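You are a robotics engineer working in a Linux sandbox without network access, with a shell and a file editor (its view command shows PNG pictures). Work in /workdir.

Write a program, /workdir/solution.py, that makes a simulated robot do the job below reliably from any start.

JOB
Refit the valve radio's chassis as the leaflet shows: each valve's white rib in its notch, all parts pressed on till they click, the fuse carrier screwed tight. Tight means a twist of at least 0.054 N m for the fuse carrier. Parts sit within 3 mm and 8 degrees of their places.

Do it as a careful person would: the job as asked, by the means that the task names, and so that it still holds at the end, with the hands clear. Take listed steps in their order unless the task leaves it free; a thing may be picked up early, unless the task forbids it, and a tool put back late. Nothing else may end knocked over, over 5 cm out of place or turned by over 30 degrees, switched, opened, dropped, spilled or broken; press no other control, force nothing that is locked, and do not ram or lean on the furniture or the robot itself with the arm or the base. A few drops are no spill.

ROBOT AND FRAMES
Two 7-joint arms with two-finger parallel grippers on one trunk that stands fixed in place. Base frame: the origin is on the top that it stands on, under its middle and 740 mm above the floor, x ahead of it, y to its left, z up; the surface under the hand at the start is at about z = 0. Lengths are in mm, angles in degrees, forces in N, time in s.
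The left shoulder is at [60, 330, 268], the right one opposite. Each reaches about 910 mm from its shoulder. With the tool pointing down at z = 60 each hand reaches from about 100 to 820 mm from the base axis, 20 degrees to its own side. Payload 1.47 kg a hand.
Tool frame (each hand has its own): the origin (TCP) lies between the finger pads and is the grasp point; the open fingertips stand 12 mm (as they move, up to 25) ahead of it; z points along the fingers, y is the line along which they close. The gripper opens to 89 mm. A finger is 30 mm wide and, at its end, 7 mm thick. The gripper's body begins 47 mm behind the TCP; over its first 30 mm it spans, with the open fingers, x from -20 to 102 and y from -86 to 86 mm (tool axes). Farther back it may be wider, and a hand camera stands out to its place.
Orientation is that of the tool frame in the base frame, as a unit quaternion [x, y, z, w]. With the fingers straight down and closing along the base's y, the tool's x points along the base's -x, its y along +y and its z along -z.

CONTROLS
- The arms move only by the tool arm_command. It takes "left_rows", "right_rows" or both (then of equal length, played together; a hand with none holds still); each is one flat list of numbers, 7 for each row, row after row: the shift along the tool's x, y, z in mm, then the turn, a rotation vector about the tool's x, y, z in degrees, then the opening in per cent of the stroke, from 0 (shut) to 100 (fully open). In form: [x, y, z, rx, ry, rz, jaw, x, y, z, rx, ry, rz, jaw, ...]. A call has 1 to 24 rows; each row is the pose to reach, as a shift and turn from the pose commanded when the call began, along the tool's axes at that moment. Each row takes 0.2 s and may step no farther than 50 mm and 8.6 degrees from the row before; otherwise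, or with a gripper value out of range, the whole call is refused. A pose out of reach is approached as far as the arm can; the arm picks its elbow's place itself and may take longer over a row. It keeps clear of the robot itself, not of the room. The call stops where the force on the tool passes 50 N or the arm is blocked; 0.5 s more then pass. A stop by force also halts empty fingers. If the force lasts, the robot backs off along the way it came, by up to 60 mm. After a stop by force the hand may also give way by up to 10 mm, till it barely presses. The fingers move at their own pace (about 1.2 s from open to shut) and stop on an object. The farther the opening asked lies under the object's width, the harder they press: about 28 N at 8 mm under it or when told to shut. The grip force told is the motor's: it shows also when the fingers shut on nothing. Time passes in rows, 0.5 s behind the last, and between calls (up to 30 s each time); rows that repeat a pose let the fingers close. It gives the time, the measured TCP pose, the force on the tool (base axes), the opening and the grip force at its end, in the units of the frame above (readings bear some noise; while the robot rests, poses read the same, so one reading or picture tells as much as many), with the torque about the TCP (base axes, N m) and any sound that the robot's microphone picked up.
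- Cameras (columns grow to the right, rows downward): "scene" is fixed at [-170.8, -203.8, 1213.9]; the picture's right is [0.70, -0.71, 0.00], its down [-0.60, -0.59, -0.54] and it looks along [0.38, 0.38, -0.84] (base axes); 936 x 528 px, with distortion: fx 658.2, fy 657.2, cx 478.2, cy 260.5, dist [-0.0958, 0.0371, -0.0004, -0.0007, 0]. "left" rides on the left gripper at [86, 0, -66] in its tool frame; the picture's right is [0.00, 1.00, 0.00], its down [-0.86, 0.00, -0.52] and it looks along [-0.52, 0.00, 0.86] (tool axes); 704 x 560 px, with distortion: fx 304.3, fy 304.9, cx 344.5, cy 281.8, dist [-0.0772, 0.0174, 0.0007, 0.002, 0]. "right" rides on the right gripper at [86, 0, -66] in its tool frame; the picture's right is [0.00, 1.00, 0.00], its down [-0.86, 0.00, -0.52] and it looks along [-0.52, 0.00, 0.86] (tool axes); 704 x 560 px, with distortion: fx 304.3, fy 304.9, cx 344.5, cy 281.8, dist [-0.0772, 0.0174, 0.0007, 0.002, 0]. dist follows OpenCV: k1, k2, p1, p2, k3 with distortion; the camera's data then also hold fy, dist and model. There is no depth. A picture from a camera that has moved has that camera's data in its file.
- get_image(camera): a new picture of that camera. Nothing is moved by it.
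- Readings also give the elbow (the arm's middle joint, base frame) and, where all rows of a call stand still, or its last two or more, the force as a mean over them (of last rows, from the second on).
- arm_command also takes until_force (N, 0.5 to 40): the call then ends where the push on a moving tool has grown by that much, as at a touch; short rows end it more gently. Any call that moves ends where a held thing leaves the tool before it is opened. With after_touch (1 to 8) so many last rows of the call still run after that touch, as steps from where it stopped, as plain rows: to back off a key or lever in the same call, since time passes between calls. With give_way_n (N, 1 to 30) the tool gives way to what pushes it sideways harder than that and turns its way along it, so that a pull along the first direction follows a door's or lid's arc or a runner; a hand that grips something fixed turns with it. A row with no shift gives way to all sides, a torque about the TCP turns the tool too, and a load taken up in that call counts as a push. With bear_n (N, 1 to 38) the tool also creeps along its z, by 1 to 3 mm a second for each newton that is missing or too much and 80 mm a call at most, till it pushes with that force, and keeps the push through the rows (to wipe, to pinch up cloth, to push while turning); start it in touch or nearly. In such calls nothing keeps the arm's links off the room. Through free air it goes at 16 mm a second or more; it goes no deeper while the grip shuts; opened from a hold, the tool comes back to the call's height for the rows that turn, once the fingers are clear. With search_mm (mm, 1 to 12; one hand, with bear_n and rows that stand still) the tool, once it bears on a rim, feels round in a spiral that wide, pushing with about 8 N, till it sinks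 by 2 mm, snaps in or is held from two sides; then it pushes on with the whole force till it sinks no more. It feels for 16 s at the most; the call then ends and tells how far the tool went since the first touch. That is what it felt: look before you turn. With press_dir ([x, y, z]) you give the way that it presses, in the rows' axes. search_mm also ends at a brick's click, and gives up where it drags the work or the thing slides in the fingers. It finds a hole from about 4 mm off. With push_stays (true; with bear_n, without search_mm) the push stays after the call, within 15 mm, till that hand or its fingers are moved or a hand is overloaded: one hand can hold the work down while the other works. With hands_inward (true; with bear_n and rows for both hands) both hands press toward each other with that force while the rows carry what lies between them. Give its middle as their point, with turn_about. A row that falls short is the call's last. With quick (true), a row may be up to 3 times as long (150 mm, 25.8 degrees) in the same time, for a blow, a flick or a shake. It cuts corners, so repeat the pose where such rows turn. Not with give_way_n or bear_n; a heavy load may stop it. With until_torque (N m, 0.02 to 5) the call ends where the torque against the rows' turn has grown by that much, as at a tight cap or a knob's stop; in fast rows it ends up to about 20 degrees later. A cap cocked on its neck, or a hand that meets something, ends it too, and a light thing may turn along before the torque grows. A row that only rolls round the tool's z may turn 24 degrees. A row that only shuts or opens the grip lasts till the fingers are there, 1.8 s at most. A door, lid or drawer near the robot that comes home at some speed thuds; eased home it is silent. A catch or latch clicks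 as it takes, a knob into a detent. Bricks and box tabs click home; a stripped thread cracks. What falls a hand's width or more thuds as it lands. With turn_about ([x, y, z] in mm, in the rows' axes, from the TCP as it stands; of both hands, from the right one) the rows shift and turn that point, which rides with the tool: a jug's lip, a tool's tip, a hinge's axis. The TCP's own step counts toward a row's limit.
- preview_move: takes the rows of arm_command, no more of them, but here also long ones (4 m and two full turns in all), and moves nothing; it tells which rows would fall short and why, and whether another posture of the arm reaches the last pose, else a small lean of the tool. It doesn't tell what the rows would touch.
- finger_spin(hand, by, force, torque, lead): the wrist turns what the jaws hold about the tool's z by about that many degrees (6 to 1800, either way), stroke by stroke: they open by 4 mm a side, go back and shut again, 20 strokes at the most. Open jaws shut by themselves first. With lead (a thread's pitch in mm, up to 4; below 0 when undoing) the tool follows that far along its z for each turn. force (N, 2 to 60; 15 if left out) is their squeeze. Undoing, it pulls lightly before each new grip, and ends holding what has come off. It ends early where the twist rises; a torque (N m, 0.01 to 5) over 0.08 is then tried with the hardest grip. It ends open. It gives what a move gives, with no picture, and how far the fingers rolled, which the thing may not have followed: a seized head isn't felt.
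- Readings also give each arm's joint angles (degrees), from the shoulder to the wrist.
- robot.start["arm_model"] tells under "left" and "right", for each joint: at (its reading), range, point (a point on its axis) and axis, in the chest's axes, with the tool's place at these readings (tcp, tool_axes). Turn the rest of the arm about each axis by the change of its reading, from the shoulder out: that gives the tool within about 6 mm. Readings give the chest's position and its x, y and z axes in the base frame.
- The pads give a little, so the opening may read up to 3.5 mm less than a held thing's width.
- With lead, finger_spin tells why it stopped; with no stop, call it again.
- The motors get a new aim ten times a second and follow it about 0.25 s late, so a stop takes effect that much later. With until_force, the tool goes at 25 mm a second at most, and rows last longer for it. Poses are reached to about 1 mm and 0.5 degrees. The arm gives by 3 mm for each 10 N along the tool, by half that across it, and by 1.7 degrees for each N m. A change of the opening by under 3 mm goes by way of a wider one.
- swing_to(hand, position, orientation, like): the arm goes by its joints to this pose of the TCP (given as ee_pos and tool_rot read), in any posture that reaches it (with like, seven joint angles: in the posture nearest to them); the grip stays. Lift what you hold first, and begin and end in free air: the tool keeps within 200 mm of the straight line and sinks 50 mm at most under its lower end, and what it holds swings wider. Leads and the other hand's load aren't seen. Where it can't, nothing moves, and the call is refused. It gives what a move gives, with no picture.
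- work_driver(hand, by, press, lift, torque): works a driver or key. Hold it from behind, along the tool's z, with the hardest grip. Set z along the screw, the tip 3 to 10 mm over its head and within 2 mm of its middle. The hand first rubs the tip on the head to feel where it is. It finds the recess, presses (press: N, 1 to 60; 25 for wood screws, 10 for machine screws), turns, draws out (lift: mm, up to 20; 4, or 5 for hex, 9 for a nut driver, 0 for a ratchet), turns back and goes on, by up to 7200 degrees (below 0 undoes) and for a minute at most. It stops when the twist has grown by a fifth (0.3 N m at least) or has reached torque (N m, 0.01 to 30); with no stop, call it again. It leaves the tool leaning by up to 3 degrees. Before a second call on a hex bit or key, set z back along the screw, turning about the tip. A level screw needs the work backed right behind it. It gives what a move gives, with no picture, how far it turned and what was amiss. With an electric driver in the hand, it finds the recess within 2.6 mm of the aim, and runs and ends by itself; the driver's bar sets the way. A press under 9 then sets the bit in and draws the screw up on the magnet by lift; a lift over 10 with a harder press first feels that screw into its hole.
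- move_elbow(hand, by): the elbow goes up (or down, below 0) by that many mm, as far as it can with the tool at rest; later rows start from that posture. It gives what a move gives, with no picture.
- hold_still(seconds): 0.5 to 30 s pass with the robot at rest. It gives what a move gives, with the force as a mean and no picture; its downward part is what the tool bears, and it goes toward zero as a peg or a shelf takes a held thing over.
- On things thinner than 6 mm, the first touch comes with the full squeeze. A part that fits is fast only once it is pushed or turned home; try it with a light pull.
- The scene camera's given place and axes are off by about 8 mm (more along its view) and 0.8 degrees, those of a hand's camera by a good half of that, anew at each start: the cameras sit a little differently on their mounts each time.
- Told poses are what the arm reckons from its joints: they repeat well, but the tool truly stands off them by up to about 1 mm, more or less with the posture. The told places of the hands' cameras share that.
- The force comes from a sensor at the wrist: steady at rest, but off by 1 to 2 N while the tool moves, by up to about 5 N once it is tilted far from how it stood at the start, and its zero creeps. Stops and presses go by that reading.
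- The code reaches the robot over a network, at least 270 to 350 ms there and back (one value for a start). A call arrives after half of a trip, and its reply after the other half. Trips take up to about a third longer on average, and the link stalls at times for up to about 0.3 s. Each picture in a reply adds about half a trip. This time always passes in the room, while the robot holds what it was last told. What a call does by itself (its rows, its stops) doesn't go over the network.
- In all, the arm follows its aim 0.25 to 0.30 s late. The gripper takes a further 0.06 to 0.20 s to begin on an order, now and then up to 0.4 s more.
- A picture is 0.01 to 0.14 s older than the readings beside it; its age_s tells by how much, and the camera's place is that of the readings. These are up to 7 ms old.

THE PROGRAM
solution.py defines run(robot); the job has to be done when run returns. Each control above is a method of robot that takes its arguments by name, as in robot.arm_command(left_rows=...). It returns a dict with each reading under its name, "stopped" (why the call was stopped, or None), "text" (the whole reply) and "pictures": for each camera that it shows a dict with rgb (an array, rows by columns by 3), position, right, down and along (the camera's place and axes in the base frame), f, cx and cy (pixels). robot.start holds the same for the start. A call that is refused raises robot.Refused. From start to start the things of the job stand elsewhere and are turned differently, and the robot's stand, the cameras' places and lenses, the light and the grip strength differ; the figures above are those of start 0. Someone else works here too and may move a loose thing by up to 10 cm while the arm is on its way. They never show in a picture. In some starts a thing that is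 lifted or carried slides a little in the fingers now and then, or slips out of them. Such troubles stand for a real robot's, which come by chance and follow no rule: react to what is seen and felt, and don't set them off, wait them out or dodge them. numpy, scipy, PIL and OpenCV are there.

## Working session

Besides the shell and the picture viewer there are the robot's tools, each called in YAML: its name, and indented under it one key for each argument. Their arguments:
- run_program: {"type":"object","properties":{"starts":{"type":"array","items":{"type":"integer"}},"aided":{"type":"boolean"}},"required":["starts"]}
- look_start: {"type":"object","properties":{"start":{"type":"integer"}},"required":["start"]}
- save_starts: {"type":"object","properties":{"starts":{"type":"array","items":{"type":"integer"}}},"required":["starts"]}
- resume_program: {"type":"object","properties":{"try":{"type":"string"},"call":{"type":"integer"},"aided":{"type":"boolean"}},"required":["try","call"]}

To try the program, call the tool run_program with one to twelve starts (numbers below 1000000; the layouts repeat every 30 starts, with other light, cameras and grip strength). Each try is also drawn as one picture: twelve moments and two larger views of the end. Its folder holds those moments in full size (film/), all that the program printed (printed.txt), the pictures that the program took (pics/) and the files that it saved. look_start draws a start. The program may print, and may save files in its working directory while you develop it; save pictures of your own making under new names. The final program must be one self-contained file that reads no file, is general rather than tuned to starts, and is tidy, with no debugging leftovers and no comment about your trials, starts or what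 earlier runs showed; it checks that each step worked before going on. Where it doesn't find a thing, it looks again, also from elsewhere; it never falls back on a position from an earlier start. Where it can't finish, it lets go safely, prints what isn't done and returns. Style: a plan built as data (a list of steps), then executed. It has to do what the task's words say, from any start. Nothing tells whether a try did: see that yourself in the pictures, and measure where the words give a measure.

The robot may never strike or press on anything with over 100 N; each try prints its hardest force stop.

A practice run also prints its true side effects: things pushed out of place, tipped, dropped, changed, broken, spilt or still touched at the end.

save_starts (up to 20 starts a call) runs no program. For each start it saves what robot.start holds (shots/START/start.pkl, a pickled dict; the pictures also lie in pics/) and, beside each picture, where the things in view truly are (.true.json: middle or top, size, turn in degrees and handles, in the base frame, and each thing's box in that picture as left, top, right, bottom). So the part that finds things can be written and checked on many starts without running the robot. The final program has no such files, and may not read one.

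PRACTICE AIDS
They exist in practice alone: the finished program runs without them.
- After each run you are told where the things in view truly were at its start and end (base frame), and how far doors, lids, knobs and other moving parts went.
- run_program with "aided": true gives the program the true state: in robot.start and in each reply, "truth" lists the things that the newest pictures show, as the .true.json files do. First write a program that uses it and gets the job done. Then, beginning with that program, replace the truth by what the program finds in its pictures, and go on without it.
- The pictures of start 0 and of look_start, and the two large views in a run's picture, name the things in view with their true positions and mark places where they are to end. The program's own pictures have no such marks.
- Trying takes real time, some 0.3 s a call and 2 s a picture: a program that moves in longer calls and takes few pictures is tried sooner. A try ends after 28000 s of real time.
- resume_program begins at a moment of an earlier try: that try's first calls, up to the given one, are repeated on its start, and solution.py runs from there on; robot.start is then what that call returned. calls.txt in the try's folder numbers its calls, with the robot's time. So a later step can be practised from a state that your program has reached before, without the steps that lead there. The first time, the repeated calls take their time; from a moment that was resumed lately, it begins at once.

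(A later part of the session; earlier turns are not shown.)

```bash
cd /workdir; cat src/k_job.py
```

```text
# ---------------------------------------------------------------- handling the parts

class Fitter:
    """Carries out the steps: picks a part up, brings it to its place, makes it fast and checks it."""

    SQUEEZE = 12        # how far under a part's width the fingers are told to close
    SLIDE = 26          # how far a part may have slid down between them
    CREDIT = 0.6        # the weight of a valve's turn as seen in the hand, against that seen on the table

    def __init__(self, robot):
        self.robot, self.arms = robot, Arms(robot)
        self.bench = Bench(self.arms)
        self.planner = Planner(self.arms, self.bench)
        self.scout = Scout(self.arms, self.bench, self.planner)
        self.hand = self.part = self.grip = self.way_up = None
        self.fast = False

    def held(self):
        return self.grip.part(self.part.kind, *self.arms.pose(self.hand))

    def hold(self, part, grip):
        """Note what the hand holds; the swings allow for its sliding."""
        self.clicked()
        self.part, self.grip, self.fast = part, grip, False
        self.arms.load[self.hand] = np.zeros((0, 4))
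        if part:
            load = grip.part(part.kind, np.zeros(3), np.eye(3))
            self.arms.load[self.hand] = np.r_[load.balls(), load.balls()[:1] - np.r_[15 * load.axes[:, 2], 0]]

    def clicked(self):
        """Whether the held part has clicked home; a pop that is not its own is that of a part beside it."""
        while self.arms.sounds:
            sound, balls = self.arms.sounds.pop(0)
            if sound == "snap":
                self.fast = self.part is not None
            elif sound == "pop" and self.fast:
                self.fast = False
            elif sound == "pop":
                self.bench.loosen(balls)
        return self.fast

    def check_grip(self):
        if self.arms.opening(self.hand) < self.arms.jaw[self.hand] + 2.5:
            name = self.part.kind.name
            self.hold(None, None)
            raise Trouble(f"the {name} has slipped out of the fingers")

    def hover(self, position, stop):
        """Swing to the stop above a tool position."""
        if not self.scout.go(self.hand, stop.joints):
            raise Trouble(f"the {self.hand} arm finds no clear way")
        self.way_up = position[2] + stop.lift[2], stop.lift

    def rise(self):
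        """Back into free air, the way the hand came down."""
        if self.way_up is not None:
            (level, lift), position = self.way_up, self.arms.aim[self.hand][0]
            self.way_up = None
            if position[2] < level - 2:
                self.arms.move(self.hand, position + lift * (level - position[2]) / lift[2], step=20)
        self.clicked()

    def let_go(self, place):
        """Open the fingers; the part counts as loose in that place till it is known to be fast."""
        self.bench.loose.append(Thing(place.kind, place.foot, place.axes, 3, 2, misfits=self.part.misfits))
        opening = self.grip.width + 2 * FINGER_ROOM
        self.hold(None, None)
        self.arms.move(self.hand, jaw=opening)

    def close_in(self, thing, grip, stop):
        """Bring the open fingers round a loose part, looking at it from above and again from near."""
        arms, bench, planned = self.arms, self.bench, grip.tool(thing)
        thing.failed.append((self.hand, planned[1]))
        self.hover(planned[0], stop)
        arms.move(self.hand, jaw=grip.width + 2 * FINGER_ROOM, dwell=2)
        tips = carry_balls(hand_balls(grip.width), *planned)[len(BODY_BALLS):] @ (0, 0, 1, -1)
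        near = min(thing.prism().top - tips.min() + 8, stop.lift[2])
        for height, pace in ((near, {"step": 15, "dwell": 1}), (0, {"step": 4, "until_force": 4})):
            plain, shown = bench.look(self.hand).support(thing)
            if thing.seen != bench.looks and (height or thing not in bench.loose or plain * (1 - shown) > 0.2):
                thing.trust -= 1
                raise Trouble(f"the {thing.kind.name} is not seen where it was")
            position, axes = grip.tool(thing)
            if (length(position - planned[0]) > 12 or length(spin_of(axes.T @ planned[1])) > 20
                    or tool_gap(carry_balls(squeezed(grip.width), position, axes), bench.obstacles(but=thing)) < -1):
                thing.failed.pop()
                raise Trouble(f"things round the {thing.kind.name} are not as they were")
            if arms.move(self.hand, position + height * stop.lift / stop.lift[2], axes, **pace):
                raise Trouble(f"the hand does not get down to the {thing.kind.name}")

    def pick(self, thing, hand, grip, stop):
        """Grip a loose part and lift it."""
        arms, self.hand = self.arms, hand
        self.close_in(thing, grip, stop)
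        position = (arms.pose(hand)[0] - thing.foot) @ thing.axes
        position -= grip.axes[:, 1] * (position @ grip.axes[:, 1])
        arms.move(hand, jaw=grip.width - self.SQUEEZE)
        if not -4 < (closed := arms.opening(hand)) - grip.width < 2.5:
            arms.move(hand, jaw=grip.width + 2 * FINGER_ROOM)
            raise Trouble(f"the fingers closed to {closed} mm, not on the {thing.kind.name}")
        self.bench.loose.remove(thing)
        self.hold(thing, grip._replace(position=position))
        self.fast = True    # a part taken from its socket may pop as it comes up
        self.rise()
        self.fast = False
        self.check_grip()

    def bring(self, target, stop):
        """Carry the held part over a target and look at that."""
        self.hover(self.grip.tool(target)[0], stop)
        self.check_grip()
        return self.bench.look(self.hand, self.held())

    def lower(self, target, entry):
        """Let the held part down on a target till it touches."""
        position, axes = self.grip.tool(target)
        stopped = (self.arms.move(self.hand, position + (entry + 4) * UP, axes, step=5, until_force=4)
                   or self.arms.move(self.hand, position - 18 * UP, axes, step=2.5, until_force=4))
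        self.check_grip()
        if stopped == FELL_SHORT or self.short_of(target) > entry + self.SLIDE:
            raise Trouble(f"the {target.kind.name} does not get down to its place")

    def short_of(self, target):
        return self.held().foot[2] - target.foot[2]

    def set_down(self, near):
        """Put the held part on a free spot that the given hand reaches well, or else back where it was."""
        part = self.part
        spots = [spot for spot in self.planner.spots(self.hand, near) if length(spot - part.foot) > 40]
        for spot in spots[:12] + [part.foot * (1, 1, 0)] + self.planner.spots(self.hand, self.hand)[:12]:
            way = self.planner.resting(self.hand, self.grip, part.kind, spot)
            if way is None or not self.scout.go(self.hand, way[1].joints):
                continue
            target = way[0]
            self.bring(*way)
            if self.planner.clearance(self.grip.turned([0]), target, UP[None]) > 0:
                self.lower(target, 4)
                self.let_go(target)
                self.rise()
                self.bench.look(self.hand)
                return
        raise Trouble(f"there is no free spot for the {part.kind.name}")

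    def fit(self, step, turned, stop):
        """Bring the held part over its place and make it fast there."""
        bench, yaw = self.bench, bearing(turned.axes[:, 0]) - self.bench.chassis.yaw
        sighting = self.bring(turned, stop)
        if sighting.chassis_due > 100 and not sighting.chassis_found:
            self.rise()
            self.scout.find_chassis([])
            raise Trouble("the chassis was not seen where it had been")
        target = Thing(step.kind, sighting.as_told(bench.chassis.place(step.seat)), turn(2, bench.chassis.yaw + yaw))
        self.grip = self.grip.turned(-self.CREDIT * sighting.twisted)
        if sighting.twisted and self.planner.clearance(self.grip.turned([0]), target, UP[None]) < 0:
            raise Trouble(f"the {step.kind.name} has turned in the fingers")
        self.lower(target, step.kind.entry)
        if not step.finish(self, target):
            self.part.misfits.append(step)
            self.rise()
            return
        bench.loose = [thing for thing in bench.loose if not thing.overlaps(target)]
        bench.fitted.append(step)
        self.rise()
        bench.look(self.hand)

    def feel(self, force):
        """Bear down, feeling round for the socket."""
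        down = -self.arms.aim[self.hand][1][2]
        self.arms.move(self.hand, dwell=3, bear_n=force, press_dir=down.tolist(), search_mm=3)
        self.check_grip()

    def press(self, target):
        """Work a part into its socket till it clicks, and let go."""
        touch = self.short_of(target)
        for force in (8, 10) if target.kind.keyed else (8, 10, 12):
            if not self.clicked():
                self.feel(force)
        if self.clicked():
            self.let_go(target)
        elif target.kind.keyed or self.short_of(target) > max(touch - 3, 3) or not self.press_top(target):
            raise Trouble(f"the {target.kind.name} does not click home")
        return True

    def press_top(self, target):
        """Let go of a part that sticks in its socket and push on its top with shut fingers; tells whether it clicked."""
        arms, hand, way_up = self.arms, self.hand, self.way_up
        tips = carry_balls(hand_balls(0), np.zeros(3), arms.aim[hand][1])
        tip = tips[tips[:, 2] < tips[:, 2].min() + 1].mean(0)
        top = target.foot + (target.kind.height + tip[3]) * UP - tip[:3]
        self.let_go(target)
        self.rise()
        self.way_up = way_up
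        arms.move(hand, jaw=0)
        arms.move(hand, top + (target.kind.entry + 3) * UP, step=5, until_force=4)
        for force in (12, 22):
            arms.move(hand, top - 10 * UP, step=1.5, until_force=force)
            if any(sound == "snap" for sound, _ in arms.sounds):
                return True
        return False

    def cover(self, target):
        """Slip a can over a valve and let go if it clicks; each can clicks in just one of the places."""
        fitted = len(self.bench.fitted)
        for force in (6, 8, 8):
            if not self.clicked() and self.short_of(target) > 2.5:
                self.feel(force)
        if not self.clicked() and self.short_of(target) <= 2.5:
            self.arms.move(self.hand, self.arms.aim[self.hand][0] - 6 * UP, step=1.5, until_force=7)
        clicked = self.clicked()
        if len(self.bench.fitted) < fitted:
            raise Trouble("the valve under the can has come loose")
        if clicked:
            self.let_go(target)
        elif self.short_of(target) > 2.5:
            raise Trouble(f"the {target.kind.name} does not go down over its valve")
        return clicked

    def screw(self, target):
        """Drop the carrier into its holder and turn it till it is tight."""
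        arms, hand = self.arms, self.hand
        for force in (6, 6):
            if self.short_of(target) > 4.5:
                self.feel(force)
        if self.short_of(target) > 4.5:
            raise Trouble(f"the {target.kind.name} does not enter its holder")
        tight = False
        for _ in range(4):
            arms.note(hand, self.robot.finger_spin(hand=hand, by=360, force=22, torque=0.09, lead=1.0))
            arms.aim[hand] = arms.pose(hand)
            tight = "rose to the torque" in arms.reply["text"]
            if tight or arms.reply["stopped"]:
                break
        self.let_go(target)
        if not tight:
            raise Trouble(f"the {target.kind.name} does not get tight")
        return True

    def fetch(self, places):
        """Get a part for one of these like places into a hand that can fit it, or do one thing toward that."""
        planner, kind = self.planner, places[0].kind
        stock = self.scout.find(kind, len(places))
        if not stock:
            raise Trouble(f"no {kind.name} is to be seen")
        for thing in stock:
            if all(step in thing.misfits for step in places):
                thing.misfits.clear()
        pitches = (0,) if places[0].finish is Fitter.screw else PITCHES
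        for thing in stock:
            if thing.standing and (not kind.keyed or self.scout.find_rib(thing)):
                target = self.bench.seated(next(step for step in places if step not in thing.misfits))
                if way := planner.fetching(thing, target, pitches, self.scout.busy):
                    return self.pick(thing, *way)
        if stock[0] not in self.bench.loose:
            return None
        for group in (lambda: stock, lambda: planner.hindrances(stock[0], self.scout.busy)):
            for thing in group():
                if way := planner.shifting(thing, self.scout.busy):
                    self.pick(thing, *way)
                    return self.set_down(self.nearer(places[0]))
        raise Trouble(f"no hand can get at the {kind.name}")

    def nearer(self, step):
        return min(HANDS, key=lambda hand: length(self.bench.chassis.place(step.seat) - SHOULDER[hand]))

    def advance(self, places):
        """One go at filling one of these like places."""
        if self.part:
            self.set_down(self.nearer(places[0]))
        self.fetch(places)
        for step in places:
            if self.part and step not in self.part.misfits:
                way = self.planner.putting(self.hand, self.grip, self.bench.seated(step), like_turns(step.kind))
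                if way:
                    self.fit(step, *way)

    def wind_up(self):
        """Put down what is still held and take both hands away."""
        self.rise()
        if self.part:
            self.set_down(self.hand)
        for hand in HANDS:
            self.scout.park(hand)
```

```bash
cd /workdir; cat src/a_head.py src/b_arm.py src/c_move.py
```

```text
"""Refit the valve radio's chassis as the leaflet shows.

The job is the list PLAN. The hand cameras find the chassis and the loose parts; each part is then
picked up, brought over its place, pressed home and checked. Lengths are mm, angles degrees.
"""
import base64
import heapq
import itertools
import math
import re
import zlib
from collections import deque, namedtuple
from dataclasses import dataclass, field

import cv2
import numpy as np
from scipy.optimize import least_squares
from scipy.spatial.transform import Rotation

# ---------------------------------------------------------------- geometry

UP = np.array([0.0, 0.0, 1.0])


def turn(axis, degrees):
    """Rotation matrices about a coordinate axis (0, 1 or 2)."""
    angle = np.radians(np.asarray(degrees, float))
    i, j = (axis + 1) % 3, (axis + 2) % 3
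    matrix = np.zeros(angle.shape + (3, 3))
    matrix[..., axis, axis] = 1
    matrix[..., i, i] = matrix[..., j, j] = np.cos(angle)
    matrix[..., j, i] = np.sin(angle)
    matrix[..., i, j] = -np.sin(angle)
    return matrix


def spin(vector):
    """The rotation matrix of a rotation vector in degrees."""
    return cv2.Rodrigues(np.radians(np.asarray(vector, float)))[0]


def spin_of(matrix):
    return Rotation.from_matrix(matrix).as_rotvec(degrees=True)


def length(vector):
    return np.linalg.norm(vector, axis=-1)


def unit(vector):
    return vector / np.maximum(length(vector), 1e-9)[..., None]


def wrap(degrees, period=360):
    return (degrees + period / 2) % period - period / 2


def bearing(vector):
    return np.degrees(np.arctan2(vector[..., 1], vector[..., 0]))


def tool_axes(yaw, pitch):
    """The tool pointing down, its camera toward yaw + 180, leaning about the closing axis."""
    return turn(2, yaw) @ turn(1, pitch + 180)


# ---------------------------------------------------------------- the arms' shape

HANDS = ("left", "right")
OTHER = {"left": "right", "right": "left"}
SHOULDER = {"left": np.array([60.0, 330, 268]), "right": np.array([60.0, -330, 268])}
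JOINT_SIGN = {"left": np.array([-1.0, 1, -1, -1, -1, 1, -1]), "right": np.array([1.0, 1, 1, -1, 1, 1, 1])}
JOINT_ZERO = np.array([0, 0, 0, 180.0, 0, 0, 0])
JOINT_LOW = np.array([-175.0, -116, -175, -3, -175, 0, -175])      # the wrist is never folded over
JOINT_HIGH = np.array([175.0, 118, 175, 181, 175, 178, 175])
LINKS = (((0, 0, 0), 0), ((0, 0, 0), -90), ((0, -293, 0), 90), ((52.5, 0, 0), 90),
         ((77.5, -342.5, 0), 90), ((0, 0, 0), 90), ((76, 97, 0), -90))
FLANGE = 150.0
FULL_OPENING = 88.8

# Balls that cover the right arm: link, x, y, z in the link's frame, radius.
ARM_BALLS = np.array([
    (0, 0, 0, -240, 52), (0, 0, 0, -195, 48), (0, 0, 0, -150, 48), (0, 0, 0, -105, 48),
    (0, 0, 0, -55, 48), (0, 0, 0, 0, 52), (0, 0, 45, 0, 52), (0, 0, 88, 0, 50),
    (1, 0, -55, 88, 48), (1, 0, -115, 80, 48), (1, 0, -130, 10, 50), (1, 0, -175, 0, 48),
    (2, 0, 0, -65, 48), (2, 15, 0, -20, 48), (2, 52, 0, 0, 50), (2, 52, -50, 0, 50),
    (3, 0, 0, 80, 48), (3, 40, -50, 78, 42), (3, 75, -90, 60, 46), (3, 77, -88, 0, 46),
    (3, 77, -140, 0, 44), (3, 77, -190, 0, 44),
    (4, 0, 25, -110, 34), (4, 0, 60, -60, 32), (4, 0, 55, 0, 42), (4, 0, 0, 0, 44),
    (5, 35, 0, -10, 44), (5, 76, -25, 0, 44), (5, 76, 20, 0, 44), (5, 76, 60, 0, 42)], float)
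ARM_LINK = ARM_BALLS[:, 0].astype(int)
# Balls that cover the gripper's body and its camera: x, y, z in the tool frame, radius.
BODY_BALLS = np.array(
    [(x, y, -65, 18) for x in (-4, 16) for y in (-35, -12, 12, 35)]
    + [(0, y, z, 38) for y in (-14, 14) for z in (-100, -140)]
    + [(-46, y, z, 17) for y in (-9, 9) for z in (-92, -114)]
    + [(x, y, z, 15) for x, z in ((84, -82), (95, -76), (104, -96)) for y in (-10, 10)]
    + [(60, 0, -110, 14)], float)


def fingertip(opening):
    """How far the fingertips stand ahead of the TCP."""
    return -30.0 + math.sqrt(55.0 ** 2 - (opening / 2 - 9) ** 2)


def hand_balls(opening):
    """Balls that cover the whole gripper at this opening."""
    half, tip = opening / 2, fingertip(opening)
    finger = [(x, half + y, tip - z, 3.5) for x in (-11.5, -4, 4, 11.5)
              for y, z in ((3.5, 3.5), (8.5, 12))]
    finger += [(x, half + 8, tip - z, 4) for x in (-11, 11) for z in (23, 34)]
    finger += [(x, half + 9, tip - 46, 8) for x in (-7, 7)]
    finger += [(0, half + 26, tip - 60, 9), (0, 45 + 0.37 * opening, tip - 70 - 0.1 * opening, 9)]
    finger = np.array(finger + [(4, 13 + 0.3 * opening, -48, 11)])
    return np.r_[BODY_BALLS, finger, finger * (1, -1, 1, 1)]


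def link_frames(hand, joints):
    """Origins and axes of the seven links and of the tool, for any array of postures."""
    angles = np.asarray(joints, float) * JOINT_SIGN[hand] + JOINT_ZERO
    origin, axes, origins, frames = SHOULDER[hand], np.eye(3), [], []
    for i, (offset, twist) in enumerate(LINKS):
        origin = origin + axes @ np.array(offset, float)
        axes = axes @ turn(0, twist) @ turn(2, angles[..., i])
        origins.append(np.broadcast_to(origin, angles.shape[:-1] + (3,)))
        frames.append(axes)
    return np.stack(origins + [origin + FLANGE * axes[..., 2]], -2), np.stack(frames + [axes], -3)


def tool_pose(hand, joints):
    origins, frames = link_frames(hand, joints)
    return origins[..., 7, :], frames[..., 7, :, :]


def carry_balls(balls, position, axes):
    """Balls given in a frame, put into the base frame."""
    centres = position[..., None, :] + balls[:, :3] @ np.swapaxes(axes, -1, -2)
    return np.concatenate([centres, np.broadcast_to(balls[:, 3:], centres.shape[:-1] + (1,))], -1)


def arm_balls(hand, joints):
    origins, frames = link_frames(hand, joints)
    offsets = ARM_BALLS[:, 1:4].copy()
    if hand == "left":
        offsets[np.arange(len(offsets)), 1 + ARM_LINK % 2] *= -1
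    centres = origins[..., ARM_LINK, :] + (frames[..., ARM_LINK, :, :] @ offsets[..., None])[..., 0]
    return np.concatenate([centres, np.broadcast_to(ARM_BALLS[:, 4:], centres.shape[:-1] + (1,))], -1)


def ball_gap(some, others):
    """The least distance between two sets of balls."""
    a, b = some[..., :3], others[..., :3]
    squares = (a * a).sum(-1)[..., None] + (b * b).sum(-1)[..., None, :] - 2 * a @ np.swapaxes(b, -1, -2)
    return (np.sqrt(np.maximum(squares, 0)) - some[..., None, 3] - others[..., None, :, 3]).min((-1, -2))


def own_gap(arm, hand):
    """The least distance between the parts of one arm that can meet."""
    return np.min([ball_gap(hand, arm[..., :23, :]), ball_gap(arm[..., 22:, :], arm[..., :14, :]),
                   ball_gap(arm[..., 19:22, :], arm[..., :10, :])], 0)


def postures(hand, position, axes):
    """All postures that reach the given poses, over a grid of last joint angles (NaN: none)."""
    last = np.arange(-171.0, 172, 3)
    position, axes = position[..., None, :], axes[..., None, :, :]
    wrist_axes = axes @ turn(2, -last) @ turn(0, 90)
    reach = position - FLANGE * axes[..., 2] - wrist_axes @ np.array([76.0, 97, 0]) - SHOULDER[hand]
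    upper, fore, found = math.hypot(293, 52.5), math.hypot(342.5, 77.5), []
    with np.errstate(invalid="ignore", divide="ignore"):
        bend = np.arccos((length(reach) ** 2 - upper ** 2 - fore ** 2) / (2 * upper * fore))
        q4 = np.degrees(math.atan2(293, 52.5) + math.atan2(342.5, 77.5) - bend)
        elbow_axes = turn(0, 90) @ turn(2, q4)
        line3 = unit(np.array([52.5, 0, 293]) + elbow_axes @ np.array([77.5, -342.5, 0]))
        cos5 = -(elbow_axes[..., 1] * line3).sum(-1)
        side3 = -elbow_axes[..., 1] - cos5[..., None] * line3
        line = unit(reach)
        cos6 = (wrist_axes[..., 2] * line).sum(-1)
        side6 = unit(wrist_axes[..., 2] - cos6[..., None] * line)
        swivel = (-cos5 / length(side3) * cos6 / np.sqrt(1 - cos6 ** 2))[..., None]
        frame3 = np.stack([line3, unit(side3), np.cross(line3, unit(side3))], -2)
        for branch in (1, -1):
            side = swivel * side6 + branch * np.sqrt(1 - swivel ** 2) * np.cross(line, side6)
            top = np.stack([line, side, np.cross(line, side)], -1) @ frame3
            rest = np.swapaxes(top @ elbow_axes @ turn(0, 90), -1, -2) @ wrist_axes
            q5, q6 = np.arctan2(rest[..., 0, 2], -rest[..., 1, 2]), np.arctan2(rest[..., 2, 0], rest[..., 2, 1])
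            for flip in (1, -1):
                angles = (np.arctan2(flip * top[..., 1, 2], flip * top[..., 0, 2]),
                          flip * np.arccos(top[..., 2, 2].clip(-1, 1)),
                          np.arctan2(flip * top[..., 2, 1], -flip * top[..., 2, 0]),
                          np.radians(q4), q5, q6, np.radians(last) + 0 * q5)
                found.append((np.degrees(np.stack(angles, -1)) - JOINT_ZERO) * JOINT_SIGN[hand])
        found = np.concatenate(found, -2)
        found[~((found > JOINT_LOW + 3) & (found < JOINT_HIGH - 3)).all(-1)] = np.nan
    return found


def glide(hand, joints, shift, steps=4):
    """The postures along a straight move of the tool, by least joint motion (NaN: out of reach)."""
    joints = np.array(joints, float)
    start, axes = tool_pose(hand, joints)
    way = []
    for k in range(1, steps + 1):
        for _ in range(3):
            origins, frames = link_frames(hand, joints)
            hinges = frames[..., :7, :, 2] * JOINT_SIGN[hand][:, None]
            rates = np.concatenate([np.cross(hinges, origins[..., 7:, :] - origins[..., :7, :]), 200 * hinges], -1)
            error = np.concatenate([start + shift * k / steps - origins[..., 7, :],
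                                    100 * np.cross(frames[..., 7, :, :], axes, axis=-2).sum(-1)], -1)
            effort = np.linalg.solve(np.swapaxes(rates, -1, -2) @ rates + 20 * np.eye(6), error[..., None])
            joints = joints + np.degrees(rates @ effort)[..., 0].clip(-20, 20)
        good = (length(error) < 2) & ((joints > JOINT_LOW + 2) & (joints < JOINT_HIGH - 2)).all(-1)
        way.append(np.where(good[..., None], joints, np.nan))
    return np.stack(way, -2)


# ---------------------------------------------------------------- moving clear of the room

class Trouble(Exception):
    """A step did not go as planned."""


FELL_SHORT = "the arm fell short"
Prism = namedtuple("Prism", "x y half_x half_y yaw top rounding bottom lean")


def prism(centre, half, yaw, top, rounding=0.0, bottom=-1000.0, lean=0.0):
    """An obstacle whose footprint is a rectangle widened by a radius; it may lean along its own x."""
    return Prism(centre[0], centre[1], half[0], half[1], yaw, top, rounding, bottom, lean)


def prism_gaps(balls, prisms):
    """The distance of each ball from the nearest of the prisms."""
    x, y, half_x, half_y, yaw, top, rounding, bottom, lean = np.asarray(prisms, np.float32).T
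    balls = balls.astype(np.float32)
    cos, sin = np.cos(np.radians(yaw)), np.sin(np.radians(yaw))
    dx, dy, z = balls[..., 0:1] - x, balls[..., 1:2] - y, balls[..., 2:3]
    a, b = (abs(dx * cos + dy * sin - lean * z) - half_x) / np.hypot(1, lean), abs(dy * cos - dx * sin) - half_y
    side, above = beyond(a, b) - rounding, np.maximum(z - top, bottom - z)
    return beyond(side, above).min(-1) - balls[..., 3]


def beyond(a, b):
    """The distance from a corner, given those from its two faces."""
    return np.sqrt(np.maximum(a, 0) ** 2 + np.maximum(b, 0) ** 2) + np.minimum(np.maximum(a, b), 0)


def tool_gap(balls, prisms):
    """The room that a gripper has to spare among prisms on the table; its body wants more than its fingers."""
    gaps = np.minimum(prism_gaps(balls, prisms), balls[..., 2] - balls[..., 3])
    gaps[..., :len(BODY_BALLS)] -= 4
    return gaps.min(-1)


def posture_cost(joints):
    """How awkward a posture is: twisted, or near a joint's end."""
    room = np.minimum(joints - JOINT_LOW, JOINT_HIGH - joints)
    return 0.25 * abs(joints[..., 2]) + 0.25 * abs(joints[..., 4]) + np.maximum(15 - room, 0).sum(-1)


def off_shoulder(hand, position):
    """How far a point lies from the upright through a shoulder, where the arm's swings are erratic."""
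    return length((position - SHOULDER[hand])[..., :2])


def swing_time(start, goal):
    return 1.5 + abs(goal - start).max(-1) / 55


class Arms:
    """Both arms: their last readings, straight moves, and swings that keep clear of the room."""

    def __init__(self, robot):
        self.robot = robot
        self.reply = robot.start
        self.aim = {hand: self.pose(hand) for hand in HANDS}
        self.jaw = {hand: FULL_OPENING for hand in HANDS}
        self.load = {hand: np.zeros((0, 4)) for hand in HANDS}
        self.trail = {hand: [self.joints(hand)] for hand in HANDS}
        self.missed = {hand: deque(maxlen=8) for hand in HANDS}
        self.sounds = []

    def pose(self, hand):
        return (np.array(self.reply[hand + "_ee_pos"], float),
                Rotation.from_quat(self.reply[hand + "_tool_rot"]).as_matrix())

    def joints(self, hand):
        return np.array(self.reply[hand + "_joint angles"], float)

    def opening(self, hand):
        return self.reply[hand + "_opening"]

    def balls(self, hand, joints=None, laden=True):
        """Balls that cover an arm with its gripper and load, as it stands or in another posture."""
        joints = self.joints(hand) if joints is None else joints
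        gripper = np.r_[hand_balls(self.opening(hand)), self.load[hand][:None if laden else 0]]
        return np.concatenate([arm_balls(hand, joints), carry_balls(gripper, *tool_pose(hand, joints))], -2)

    def note(self, hand, reply):
        """Take in the reply to a move; each sound is kept with where the arm was before and after."""
        before, self.reply = self.balls(hand), reply
        for sound in re.findall(r"\w+", " ".join(re.findall(r"heard: (.*)", reply["text"]))):
            self.sounds.append((sound, np.r_[before, self.balls(hand)]))
        return reply["stopped"]

    def astray(self, hand, shift, angle):
        (position, axes), (aimed_at, aimed_along) = self.pose(hand), self.aim[hand]
        return length(position - aimed_at) > shift or length(spin_of(axes.T @ aimed_along)) > angle

    def move(self, hand, position=None, axes=None, jaw=None, step=45.0, dwell=0, **options):
        """Go straight to a pose; returns why the move was stopped, or None."""
        self.jaw[hand] = self.jaw[hand] if jaw is None else min(max(jaw, 0.0), FULL_OPENING)
        position = self.aim[hand][0] if position is None else np.asarray(position, float)
        axes = self.aim[hand][1] if axes is None else axes
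        while True:
            origin, frame = self.aim[hand]
            change = np.r_[(position - origin) @ frame, spin_of(frame.T @ axes)]
            count = max(1, math.ceil(max(length(change[:3]) / step, length(change[3:]) / 8) - 1e-6))
            done = min(count, 24 - dwell)
            rows = [float(value) for k in [*range(1, done + 1)] + [done] * dwell
                    for value in (*(change * k / count), 100 * (self.jaw[hand] / FULL_OPENING))]
            stopped = self.note(hand, self.robot.arm_command(**{hand + "_rows": rows}, **options))
            change *= done / count
            self.aim[hand] = (origin + frame @ change[:3], frame @ spin(change[3:]))
            if not stopped and "bear_n" not in options and ("out of reach" in self.reply["text"] or self.astray(hand, 8, 4)):
                stopped = FELL_SHORT
            if stopped or "bear_n" in options or self.astray(hand, 1.5, 0.7):
                self.aim[hand] = self.pose(hand)
            if stopped or done == count:
                return stopped

    @staticmethod
    def gaps(hand, joints, obstacles, gripper, others):
        """Room to spare in these postures: to the obstacles, within the arm, to the other arm."""
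        arm, tool = arm_balls(hand, joints), carry_balls(gripper, *tool_pose(hand, joints))
        outer = np.minimum(prism_gaps(arm[..., 6:, :], obstacles).min(-1) - 10, tool_gap(tool, obstacles))
        return np.stack([outer, own_gap(arm, tool), ball_gap(np.concatenate([arm[..., 6:, :], tool], -2), others)], -1)

    def waypoints(self, hand, ends, scatter):
        """The two ends of a swing, and postures that it may go by."""
        shifted = [glide(hand, ends, np.array(shift))[:, -1]
                   for shift in ((0, 0, 90), (0, 0, 200), (-60, -60, 50), (70, 0, 60))]
        nodes = shifted + [ends + (q1, 0, 0, 0, 0, 0, 0) for q1 in (-20, 20)]
        for share, (q2, q4) in itertools.product((0, 0.25, 0.5, 0.75, 1), ((-10, 115), (-25, 125), (5, 100))):
            q1, q7 = ((1 - share, share) @ ends)[[0, 6]]
            nodes.append([(q1, q2, 0, q4, 0, 180 - q4 - q2, q7)])
        nodes.append(((0.65, 0.35), (0.35, 0.65)) @ shifted[1])
        nodes.append([(*node[:6], q7) for node in shifted[1] for q7 in ends[:, 6]])
        nodes = np.concatenate([ends, self.trail[hand][-10:]] + nodes)
        if scatter:
            random = np.random.default_rng(scatter)
            nodes = np.r_[nodes, ends[np.arange(150) % 2] + random.normal(0, scatter, (150, 7))]
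        tools = tool_pose(hand, nodes)[0]
        sound = (((nodes > JOINT_LOW + 2) & (nodes < JOINT_HIGH - 2)).all(-1)
                 & (tools[:, 2] < 520) & (off_shoulder(hand, tools) > 150))
        return np.r_[ends, nodes[2:][sound[2:]]]

    def route(self, hand, goal, obstacles, barred=(), utmost=24, scatter=0):
        """Postures to swing through to the goal, or None; failing the plain ones, ever more scattered are tried."""
        others, gripper = self.balls(OTHER[hand]), np.r_[hand_balls(self.opening(hand)), self.load[hand]]
        nodes = self.waypoints(hand, np.array([self.joints(hand), goal]), scatter)
        wanted = np.array([20.0, 30, 45])
        spare = self.gaps(hand, nodes, obstacles, gripper, others)
        usable = [i for i in range(len(nodes)) if i < 2 or (spare[i] >= wanted - (scatter > 0) * 10).all()]

        def clear(i, j):
            if any(abs(nodes[i] - a).max() < 8 and abs(nodes[j] - b).max() < 8 for a, b in barred):
                return False
            share = np.linspace(0, 1, 4 + int(abs(nodes[j] - nodes[i]).max() / 4))[:, None]
            way = (1 - share) * nodes[i] + share * nodes[j]
            track = tool_pose(hand, way)[0]
            line = unit(track[-1] - track[0])
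            along = ((track - track[0]) @ line).clip(0, length(track[-1] - track[0]))
            if (length(track - track[0] - along[:, None] * line).max() > 175
                    or track[:, 2].min() < min(track[0, 2], track[-1, 2]) - 38
                    or off_shoulder(hand, track).min() < min(130, off_shoulder(hand, track[[0, -1]]).min() - 10)):
                return False
            need = np.minimum(wanted, np.minimum(spare[i] - 3 + 60 * share, spare[j] - 3 + 60 * (1 - share)))
            return (self.gaps(hand, way, obstacles, gripper, others) >= need).all()

        queue, reached = [(0.0, 0.0, (0,))], set()
        while queue:
            _, cost, path = heapq.heappop(queue)
            last = path[-1]
            if last in reached or (len(path) > 1 and not clear(path[-2], last)):
                continue
            if last == 1:
                return nodes[list(path[1:])]
            reached.add(last)
            for node in usable:
                if node not in reached:
                    total = cost + swing_time(nodes[last], nodes[node])
                    rest = 0 if node == 1 else swing_time(nodes[node], goal)
                    heapq.heappush(queue, (total + rest, total, path + (node,)))
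        return self.route(hand, goal, obstacles, barred, utmost, scatter + 12) if scatter < utmost else None

    def swing(self, hand, goal, obstacles, scatter=24):
        """Bring an arm into a posture through free air; tells whether there was a way."""
        barred = []
        while len(barred) < 6 and sum(abs(end - goal).max() < 8 for _, end in barred) < 3:
            way = [] if abs(self.joints(hand) - goal).max() < 0.3 else self.route(hand, goal, obstacles, barred, scatter)
            if way is None:
                break
            for joints in way:
                (position, axes), start = tool_pose(hand, joints), self.joints(hand)
                try:
                    stopped = self.note(hand, self.robot.swing_to(
                        hand=hand, position=position.tolist(), like=joints.tolist(),
                        orientation=Rotation.from_matrix(axes).as_quat().tolist()))
                except self.robot.Refused:
                    barred.append((start, joints))
                    break
                self.aim[hand] = self.pose(hand) if stopped else (position, axes)
                if stopped:
                    raise Trouble(f"the {hand} arm's swing was stopped: {stopped}")
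                self.trail[hand].append(joints)
            else:
                return True
        self.missed[hand].append(goal)
        return False

    def settle(self, hand, positions, axes, obstacles, gripper, others, room=22, ranks=(0, 3, 7, 12, 20)):
        """For each pose the handiest clear posture and its cost (infinite: there is none)."""
        found = postures(hand, positions, axes)
        costs = np.nan_to_num(posture_cost(found) + 2 * swing_time(self.joints(hand), found), nan=np.inf)
        for missed in self.missed[hand]:
            costs += 150 * (abs(found - missed).max(-1) < 20)
        order = np.argsort(costs, -1)[:, ranks]
        found, costs = np.take_along_axis(found, order[..., None], 1), np.take_along_axis(costs, order, 1)
        real = np.isfinite(costs)
        if real.any():
            spare = self.gaps(hand, found[real], obstacles, gripper, others)
            costs[real] += np.where((spare >= (room, 30, 45)).all(-1),
                                    np.maximum((22, 60, 80) - spare, 0) @ (1, 0.4, 0.2), np.inf)
        return found[np.arange(len(found)), costs.argmin(-1)], costs.min(-1)
```

```bash
cd /workdir; cat src/d_view.py src/e_room.py src/f_kinds.py
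```

```text
# ---------------------------------------------------------------- pictures

class View:
    """One picture with its camera, and the balls that may stand in front of things."""

    def __init__(self, camera, picture, screens, mount=np.zeros(6)):
        self.camera, self.rgb = camera, picture["rgb"]
        self.size = np.array(self.rgb.shape[1::-1])
        self.focal, self.centre = np.array([picture["f"], picture["fy"]]), np.array([picture["cx"], picture["cy"]])
        self.lens = np.array(picture["dist"], float)
        axes = np.array([picture["right"], picture["down"], picture["along"]], float).T
        self.told = (np.array(picture["position"], float), Rotation.from_matrix(axes).as_matrix())
        self.correct(mount)
        self.smooth = cv2.GaussianBlur(self.rgb, (0, 0), 0.6)
        self.robot_depth = self.cover(screens)

    def correct(self, offset):
        """Shift and turn the camera from its told place, in its own axes."""
        self.position, self.axes = self.told[0] + self.told[1] @ offset[:3], self.told[1] @ spin(offset[3:])

    def project(self, points):
        """Pixels of points; what lies behind or far beside the camera lands outside the picture."""
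        local = (points - self.position) @ self.axes
        depth = np.maximum(local[..., 2], np.hypot(local[..., 0], local[..., 1]) / 2.2 + 1e-3)
        x, y = local[..., 0] / depth, local[..., 1] / depth
        k1, k2, p1, p2 = self.lens[:4]
        r2 = x * x + y * y
        radial = 1 + r2 * (k1 + k2 * r2)
        return self.centre + self.focal * np.stack([x * radial + 2 * p1 * x * y + p2 * (r2 + 2 * x * x),
                                                    y * radial + 2 * p2 * x * y + p1 * (r2 + 2 * y * y)], -1)

    def rays(self, pixels):
        flat = ((np.asarray(pixels, float) - self.centre) / self.focal).reshape(-1, 1, 2)
        flat = cv2.undistortPointsIter(flat, np.eye(3), self.lens, None, None, (cv2.TERM_CRITERIA_COUNT, 20, 0))
        return unit(np.c_[flat[:, 0], np.ones(len(flat))] @ self.axes.T).reshape(np.shape(pixels)[:-1] + (3,))

    def on_level(self, pixels, height):
        """Where the pixels' rays meet a level plane."""
        rays = self.rays(pixels)
        return self.position + rays * ((height - self.position[2]) / np.minimum(rays[..., 2], -0.05))[..., None]

    def outline(self, points):
        return cv2.convexHull(self.project(points).astype(np.float32))[:, 0]

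    def cover(self, balls):
        """For each pixel, the distance of the nearest ball that covers it."""
        depth = np.full(self.rgb.shape[:2], 60000, np.uint16)
        offsets = balls[:, :3] - self.position
        ahead = offsets @ self.axes[:, 2] > np.maximum(0.3 * length(offsets), 0.7 * balls[:, 3])
        for i in sorted(np.flatnonzero(ahead), key=lambda i: -length(offsets[i])):
            sight = unit(offsets[i])
            side = unit(np.cross(sight, self.axes[:, 0] + 0.01))
            rim = balls[i, :3] + circle(1.05 * balls[i, 3] + 3, 0, 12) @ np.array([side, np.cross(sight, side), sight])
            cv2.fillConvexPoly(depth, self.outline(rim).round().astype(np.int32), float(length(offsets[i])))
        return depth

    def sees(self, points, margin=3):
        """Which points lie in the picture with none of the robot before them, and their pixels."""
        pixels = self.project(points)
        inside = ((pixels > margin) & (pixels < self.size - 1 - margin)).all(-1)
        column, row = np.moveaxis(pixels.round().clip(0, self.size - 1).astype(int), -1, 0)
        return inside & (self.robot_depth[row, column] > length(points - self.position)), pixels


def circle(radius, height, count):
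    angle = np.linspace(0, 2 * np.pi, count, endpoint=False)
    return np.stack([radius * np.cos(angle), radius * np.sin(angle), np.full(count, float(height))], -1)


def sample(image, pixels):
    """The image's values at any array of pixels."""
    grid = pixels.astype(np.float32).reshape(-1, pixels.shape[-2] if pixels.ndim > 1 else 1, 2)
    values = cv2.remap(image, grid, None, cv2.INTER_LINEAR, borderMode=cv2.BORDER_REPLICATE)
    return values.reshape(pixels.shape[:-1] + image.shape[2:]).astype(np.float32)


def hidden(eye, points, prisms):
    """Which points some of the prisms hide from an eye."""
    offsets = eye - points
    steps = np.minimum(np.arange(6, 160, 11.0), length(offsets)[..., None] - 1)[..., None]
    way = points[..., None, :] + steps * unit(offsets)[..., None, :]
    return (prism_gaps(np.concatenate([way, 0 * steps], -1), prisms) < -0.5).any(-1)


def level_grid(low, high, step, height):
    """Points of a level plane; rows run along y and columns along x."""
    x, y = np.meshgrid(np.arange(low[0], high[0], step), np.arange(low[1], high[1], step))
    return np.stack([x, y, np.full(x.shape, float(height))], -1)


def tone(rgb):
    return np.log(np.asarray(rgb, np.float32) + 12)


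def slopes(function, values):
    """A function's value and its derivatives by each of its arguments."""
    middle = function(values)
    return middle, np.stack([(function(values + 0.01 * step) - middle) / 0.01 for step in np.eye(len(values))], -1)


# ---------------------------------------------------------------- the chassis

PLATE_HALF, PLATE_TOP, PLATE_GREY, WOOD = (175.0, 107.5), 45.0, (102, 100, 91), (115, 85, 50)
Patch = namedtuple("Patch", "centre half height colour around")
# The painted patches of the chassis: rectangles have two half sizes, discs a radius.
PATCHES = [Patch((0, 0), (174.0, 106.6), 43.4, PLATE_GREY, (78, 62, 44)),
           Patch((69.6, -40), (92.7, 15.2), 48, (170, 150, 100), (50, 40, 30)),
           *(Patch(centre, radius, PLATE_TOP, colour, PLATE_GREY) for centre, radius, colour in (
               ((-135, 75), 22.5, (36, 32, 28)), ((-72, 75), 22.5, (150, 143, 135)),
               ((-135, 12), 23.5, (105, 38, 31)), ((-15, 12), 23.5, (138, 100, 38)), ((105, 12), 23.5, (57, 70, 94)),
               ((-148, -62), 15, (47, 86, 51)), ((-103, -62), 15, (161, 132, 35)), ((-58, -62), 15, (84, 52, 93))))]
TRANSFORMER = ((128, 76), (39, 25))


def patch_edge(patch):
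    """Points along a patch's edge, with the outward direction at each."""
    if np.isscalar(patch.half):
        outward = circle(1, 0, int(1.2 * patch.half))
        return (*patch.centre, patch.height) + patch.half * outward, outward
    points, outward = [], []
    for axis, sign in itertools.product((0, 1), (1, -1)):
        for along in np.linspace(6 - patch.half[1 - axis], patch.half[1 - axis] - 6, int(patch.half[1 - axis] / 5)):
            points.append(np.eye(3)[axis] * sign * patch.half[axis] + np.eye(3)[1 - axis] * along)
            outward.append(np.eye(3)[axis] * sign)
    return (*patch.centre, patch.height) + np.array(points), np.array(outward)


def chassis_picture(yaw, step, reach):
    """The empty chassis on the table as seen from above, and the pixels that count."""
    spots = level_grid((-reach, -reach), (reach + 1, reach + 1), step, 0) @ turn(2, yaw)
    picture = np.tile(tone(WOOD), spots.shape[:2] + (1,))
    for patch in PATCHES + [Patch(*TRANSFORMER, 0, (50, 36, 30), None)]:
        offsets = spots[..., :2] - patch.centre
        picture[length(offsets) < patch.half if np.isscalar(patch.half)
                else (abs(offsets) < patch.half).all(-1)] = tone(patch.colour)
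    return picture, (abs(spots[..., :2]) < np.add(PLATE_HALF, 12)).all(-1)


def hues(tones):
    """Colour apart from brightness, and a little of the brightness."""
    return tones @ np.array([[0.7, 0.4, 0.2], [0, -0.8, 0.2], [-0.7, 0.4, 0.2]], np.float32)


def mosaic(views, grid):
    """The tones of a level grid of points, averaged over the pictures, and where they were seen."""
    total, weights = np.zeros(grid.shape, np.float32), np.zeros(grid.shape[:2], np.float32)
    for view in views:
        (seen, pixels), offsets = view.sees(grid), grid - view.position
        weight = seen * (view.focal[0] * offsets[..., 2] / length(offsets) ** 2) ** 4
        total += weight[..., None] * tone(sample(cv2.GaussianBlur(view.smooth, (0, 0), 1), pixels))
        weights += weight
    return total / np.maximum(weights, 1e-9)[..., None], weights > 0.004


def match_chassis(views):
    """The best match of the chassis in some pictures: score, x, y, yaw."""
    step, reach, best = 6.0, 216, (0.0, 0, 0, 0)
    grid = level_grid((-100, -550), (730, 950), step, PLATE_TOP)
    picture, seen = mosaic(views, grid)
    if seen.sum() < 2000:
        return best
    picture = hues(picture)
    weight = seen.astype(np.float32)
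    picture = (picture - picture[seen].mean(0)) * weight[..., None]
    energy = (picture ** 2).sum(-1)

    def correlate(image, kernel):
        return cv2.matchTemplate(image, kernel, cv2.TM_CCORR)

    for yaw in range(0, 360, 5):
        model, counts = chassis_picture(yaw, step, reach)
        model, counts = hues(model), counts.astype(np.float32)
        model = (model - model[counts > 0].mean(0)) * counts[..., None]
        area = np.maximum(correlate(weight, counts), 1)
        sums = [(correlate(picture[..., c], counts), correlate(weight, model[..., c])) for c in range(3)]
        joint = correlate(picture, model) - sum(a * b for a, b in sums) / area
        spread = correlate(energy, counts) - sum(a * a for a, _ in sums) / area
        score = joint / np.sqrt(np.maximum(spread, 5) * (model ** 2).sum())
        row, column = np.unravel_index(score.argmax(), score.shape)
        best = max(best, (score[row, column], *(grid[row, column, :2] + reach), yaw))
    return best


class Chassis:
    """The chassis' place and the hand cameras' seats on their mounts, refined by every picture of it."""

    MOUNT = np.array([3.3, 3.3, 6.5, 0.35, 0.35, 0.35])
    ARM_ERROR = np.array([0.5, 0.5, 0.4, 0.1, 0.1, 0.1])
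    CREEP = np.r_[np.zeros(12), 0.03, 0.03, 0, 0.005]
    SLOTS = {"left": slice(0, 6), "right": slice(6, 12)}

    def __init__(self):
        self.state = np.zeros(16)
        self.spread = np.diag(np.r_[self.MOUNT, self.MOUNT, np.ones(4)] ** 2)
        edges = [patch_edge(patch) for patch in PATCHES]
        self.points, self.outward = (np.concatenate(each) for each in zip(*edges))
        self.contrast = np.concatenate([np.tile(np.subtract(patch.around, patch.colour), (len(points), 1))
                                        for patch, (points, _) in zip(PATCHES, edges)])

    def guess(self, x, y, yaw):
        self.state[12:] = x, y, 0, yaw
        self.spread[12:], self.spread[:, 12:] = 0, 0
        self.spread[12:, 12:] = np.diag(np.array([6, 6, 0.3, 2]) ** 2)

    @property
    def yaw(self):
        return self.state[15]

    def place(self, points):
        """Points given in the chassis' frame, in the base frame."""
        return self.state[12:15] + np.asarray(points, float) @ turn(2, self.yaw).T

    def mount(self, camera):
        return self.state[self.SLOTS[camera]] if camera in HANDS else np.zeros(6)

    def fit(self, view, mounted):
        """Refine by the edges in a hand's picture; returns how many edge points were due and how many fit."""
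        links = np.zeros((10, 22))
        links[:6, self.SLOTS[view.camera]] = links[:6, 16:] = np.eye(6)
        links[6:, 12:16] = np.eye(4)
        prior = np.r_[self.state, np.zeros(6)]
        spread = np.zeros((22, 22))
        spread[:16, :16], spread[16:, 16:] = self.spread + np.diag(self.CREEP ** 2), np.diag(self.ARM_ERROR ** 2)

        def placed(values, points=self.points):
            view.correct(values[:6])
            return values[6:9] + points @ turn(2, values[9]).T

        state = prior
        doubt = np.sqrt(np.diag(links @ spread @ links.T))
        for window in (12, 9, 6, 4, 3, 2, 2)[0 if doubt.max() > 2.5 else 2:]:
            pixels, rates = slopes(lambda values: view.project(placed(values)), links @ state)
            along, across = (view.project(placed(links @ state, self.points + step)) - pixels
                             for step in (np.cross(UP, self.outward), self.outward))
            normals = unit(along[:, ::-1] * (1, -1))
            normals *= np.sign((normals * across).sum(-1))[:, None]
            points = placed(links @ state)
            due = (view.sees(points, window + 2)[0] & ((normals * across).sum(-1) > 0.3)
                   & ~hidden(view.position, points, mounted))
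            if due.sum() < 40:
                view.correct(self.mount(view.camera))
                return int(due.sum()), 0
            shifts, found = edge_shifts(view.smooth, pixels, normals, self.contrast, window)
            found &= due
            rates, start = np.einsum("ni,nij->nj", normals, rates)[found] @ links, state
            for _ in range(4):
                misses = shifts[found] - rates @ (state - start)
                weights = 1 / (0.4 + window / 10) ** 2 / (1 + (misses / (0.2 * window + 0.1)) ** 2)
                information = np.linalg.inv(spread) + rates.T @ (weights[:, None] * rates)
                state = prior + np.linalg.solve(information, rates.T @ (weights * (shifts[found] + rates @ (start - prior))))
        good = int((abs(misses) < 0.8).sum())
        if good < max(40, 0.45 * due.sum()):
            view.correct(self.mount(view.camera))
            return int(due.sum()), 0
        self.state, self.spread = state[:16], np.linalg.inv(information)[:16, :16]
        view.correct((links @ state)[:6])
        return int(due.sum()), good


def edge_shifts(image, pixels, normals, contrast, window):
    """How far along each normal an edge of the expected colour contrast lies, and whether there is one."""
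    steps = np.arange(-window - 0.75, window + 0.8, 0.25)
    profile = sample(image, pixels[:, None] + normals[:, None] * steps[:, None])
    change = profile[:, 6:] - profile[:, :-6]
    wanted = (change * unit(contrast)[:, None]).sum(-1)
    strength = wanted - 0.7 * np.sqrt(np.maximum((change ** 2).sum(-1) - wanted ** 2, 0))
    peak = strength.argmax(1)
    inner = peak.clip(1, strength.shape[1] - 2)
    before, at, after = (wanted[np.arange(len(peak)), inner + k] for k in (-1, 0, 1))
    fine = (0.5 * (before - after) / np.minimum(before - 2 * at + after, -1e-4)).clip(-2, 2)
    return steps[3:-3][inner] + 0.25 * fine, (peak == inner) & (strength.max(1) > 0.05 * length(contrast))

# ---------------------------------------------------------------- the room

MAST = [prism((0, 0), (0, 0), 0, 62, 50), prism((-19, 0), (91, 30), 0, 106, bottom=84),
        prism((-5, 0), (30, 25), 0, 90), prism((19, 0), (3, 0), 0, 1000, 19, 100, -0.23)]
ARM_FEET = [each for x, y, _ in SHOULDER.values()
            for each in (prism((x, y), (0, 0), 0, 14, 64), prism((x - 70, y), (30, 25), 0, 70))]
LEAFLET_HALF, LEAFLET_RISE = 210.0, np.array([152.0, 0, 267])


def find_leaflet(views, near):
    """Score, middle of the foot and yaw of the leaning leaflet, by its white margin."""
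    rise, reach = unit(LEAFLET_RISE), length(LEAFLET_RISE)
    border = [(across, up, 0, sign) for across in np.linspace(-195, 195, 14) for up, sign in ((0, -1), (reach, 1))]
    border += [(sign * LEAFLET_HALF, up, sign, 0) for up in np.linspace(15, reach - 15, 10) for sign in (-1, 1)]
    border, frame = np.array(border), np.array([(0, 1, 0), rise])
    best = np.array([500.0, near, 0])
    for spans, step, band in (((130, 220, 12), (10, 10, 3), 9), ((12, 12, 3), (3, 3, 1), 4), ((3, 3, 1), (1, 1, 0.5), 3)):
        tries = best + np.array(list(itertools.product(*(np.arange(-a, a + 0.1, b) for a, b in zip(spans, step)))))
        total, count = np.zeros((2, len(tries), len(border)), np.float32)
        for view in views:
            white = cv2.GaussianBlur(tone(view.smooth.min(-1)), (0, 0), band / 5)
            (seen, inner), (also, outer) = (
                view.sees((border[:, :2] + side * border[:, 2:]) @ frame @ turn(2, -tries[:, 2])
                          + (tries * (1, 1, 0))[:, None]) for side in (-band, band))
            seen &= also
            total += seen * (sample(white, inner) - sample(white, outer)).clip(-0.3, 0.5)
            count += seen
        scores = (total / (count + 0.3)).mean(-1)
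        best = tries[scores.argmax()]
    return (scores.max(), *best)


def table_edge(views, axis, span, start):
    """How far the wood is seen to reach along x or y from a start, and whether it ends there."""
    low, high = np.zeros(2), np.zeros(2)
    low[axis], high[axis], (low[1 - axis], high[1 - axis]) = start, start + 700, span
    tones, seen = mosaic(views, level_grid(low, high, 4, 0))
    warmth = np.moveaxis(np.where(seen, tones[..., 0] - tones[..., 2], np.nan), 1 - axis, 0)
    known = np.cumprod(np.isfinite(warmth).sum(1) >= 10).sum()
    if known < 12:
        return start, False
    warmth = np.nanpercentile(warmth[:known], 60, axis=1)
    bare = np.convolve(warmth < np.median(warmth[:10]) - 0.2, np.ones(3), "valid") == 3
    return start + 4.0 * (bare.argmax() if bare.any() else known), bool(bare.any())

# ---------------------------------------------------------------- the parts

@dataclass(frozen=True)
class Kind:
    """A kind of part in its own frame: z up from its foot, x toward its rib or across a flat side."""
    name: str
    profile: tuple          # pairs of height and radius; for a box, of height and half size along x
    floor: float = 0.0      # the fingertips stay above this height
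    entry: float = 0.0      # how far above its seat it may first touch
    breadth: float = 0.0    # a box's half size along y
    symmetry: int = 0       # how many turns about z look alike; 0 for a round part

    @property
    def height(self):
        return self.profile[-1][0]

    @property
    def radius(self):
        return max(radius for _, radius in self.profile)

    @property
    def keyed(self):
        return self.symmetry == 1

    def waist(self):
        """Heights, a millimetre apart, at which it is at its widest."""
        heights = np.arange(self.height)
        return heights[np.interp(heights, *zip(*self.profile)) > self.radius - 0.8]

    def rings(self, count=24):
        """Its surface as level rings of points."""
        if not self.breadth:
            return np.array([circle(radius, height, count) for height, radius in self.profile])
        square = circle(1, 0, count)
        square /= abs(square).max(-1, keepdims=True)
        return np.array([square * (radius, self.breadth, 0) + height * UP for height, radius in self.profile])

    def balls(self):
        radius = math.hypot(self.radius, self.breadth)
        count = math.ceil(self.height / radius)
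        return np.array([(0, 0, z, 1.1 * radius) for z in (np.arange(count) + 0.5) * self.height / count])


RIB_RADIUS = 13.9
RIB_CORNERS = np.array([(out, side, 0) for out in (12.3, 15.5) for side in (-2.1, 2.1)])
VALVE_BASE = ((0, 12.3), (19.9, 12.3))
SMALL_VALVE = VALVE_BASE + ((20, 13), (26, 14.3), (54, 14.3), (65, 8.5), (68, 3.6), (76, 3.4))
KNOB = Kind("brown knob", ((0, 14), (17.5, 14), (20, 11.5)), 5, 13)
COILS = [Kind(colour + " coil", ((0, 10.5), (36, 10.5)), 14, 19) for colour in ("purple", "yellow", "green")]
LINK = Kind("white voltage link", ((0, 7), (24, 7)), 11, 9, 12, 2)
FUSE = Kind("fuse carrier", ((0, 4.5), (11.9, 4.5), (12, 9.5), (26.5, 9.5), (28, 8)), 14, 10)
CAPACITOR = Kind("orange capacitor", ((0, 12.3), (56.5, 12.3), (58, 11)), 24, 13)
FILTER = Kind("square filter can", ((0, 15.5), (52, 15.5)), 18, 41, 15.5, 4)
BLUE, GOLD, RED = (Kind(colour + " valve", SMALL_VALVE, 28, 11, 0, 1) for colour in ("blue", "gold", "red"))
SILVER = Kind("silver valve", VALVE_BASE + ((20, 14), (26, 16.5), (74, 16.5), (85, 11), (92, 2)), 36, 11, 0, 1)
BLACK = Kind("black valve", VALVE_BASE + ((20, 13), (57, 20.5), (61, 20.5), (74, 13.6), (86, 13), (93, 8.5), (96, 1)), 46, 11, 0, 1)
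CAN = Kind("screening can", ((0, 19.5), (64, 19.5)), 36, 77)
BLOCK = Kind("wooden block", ((0, 22), (12, 22)), breadth=22, symmetry=4)
KINDS = [KNOB, *COILS, LINK, FUSE, CAPACITOR, FILTER, BLUE, GOLD, RED, SILVER, BLACK, CAN, BLOCK]
```

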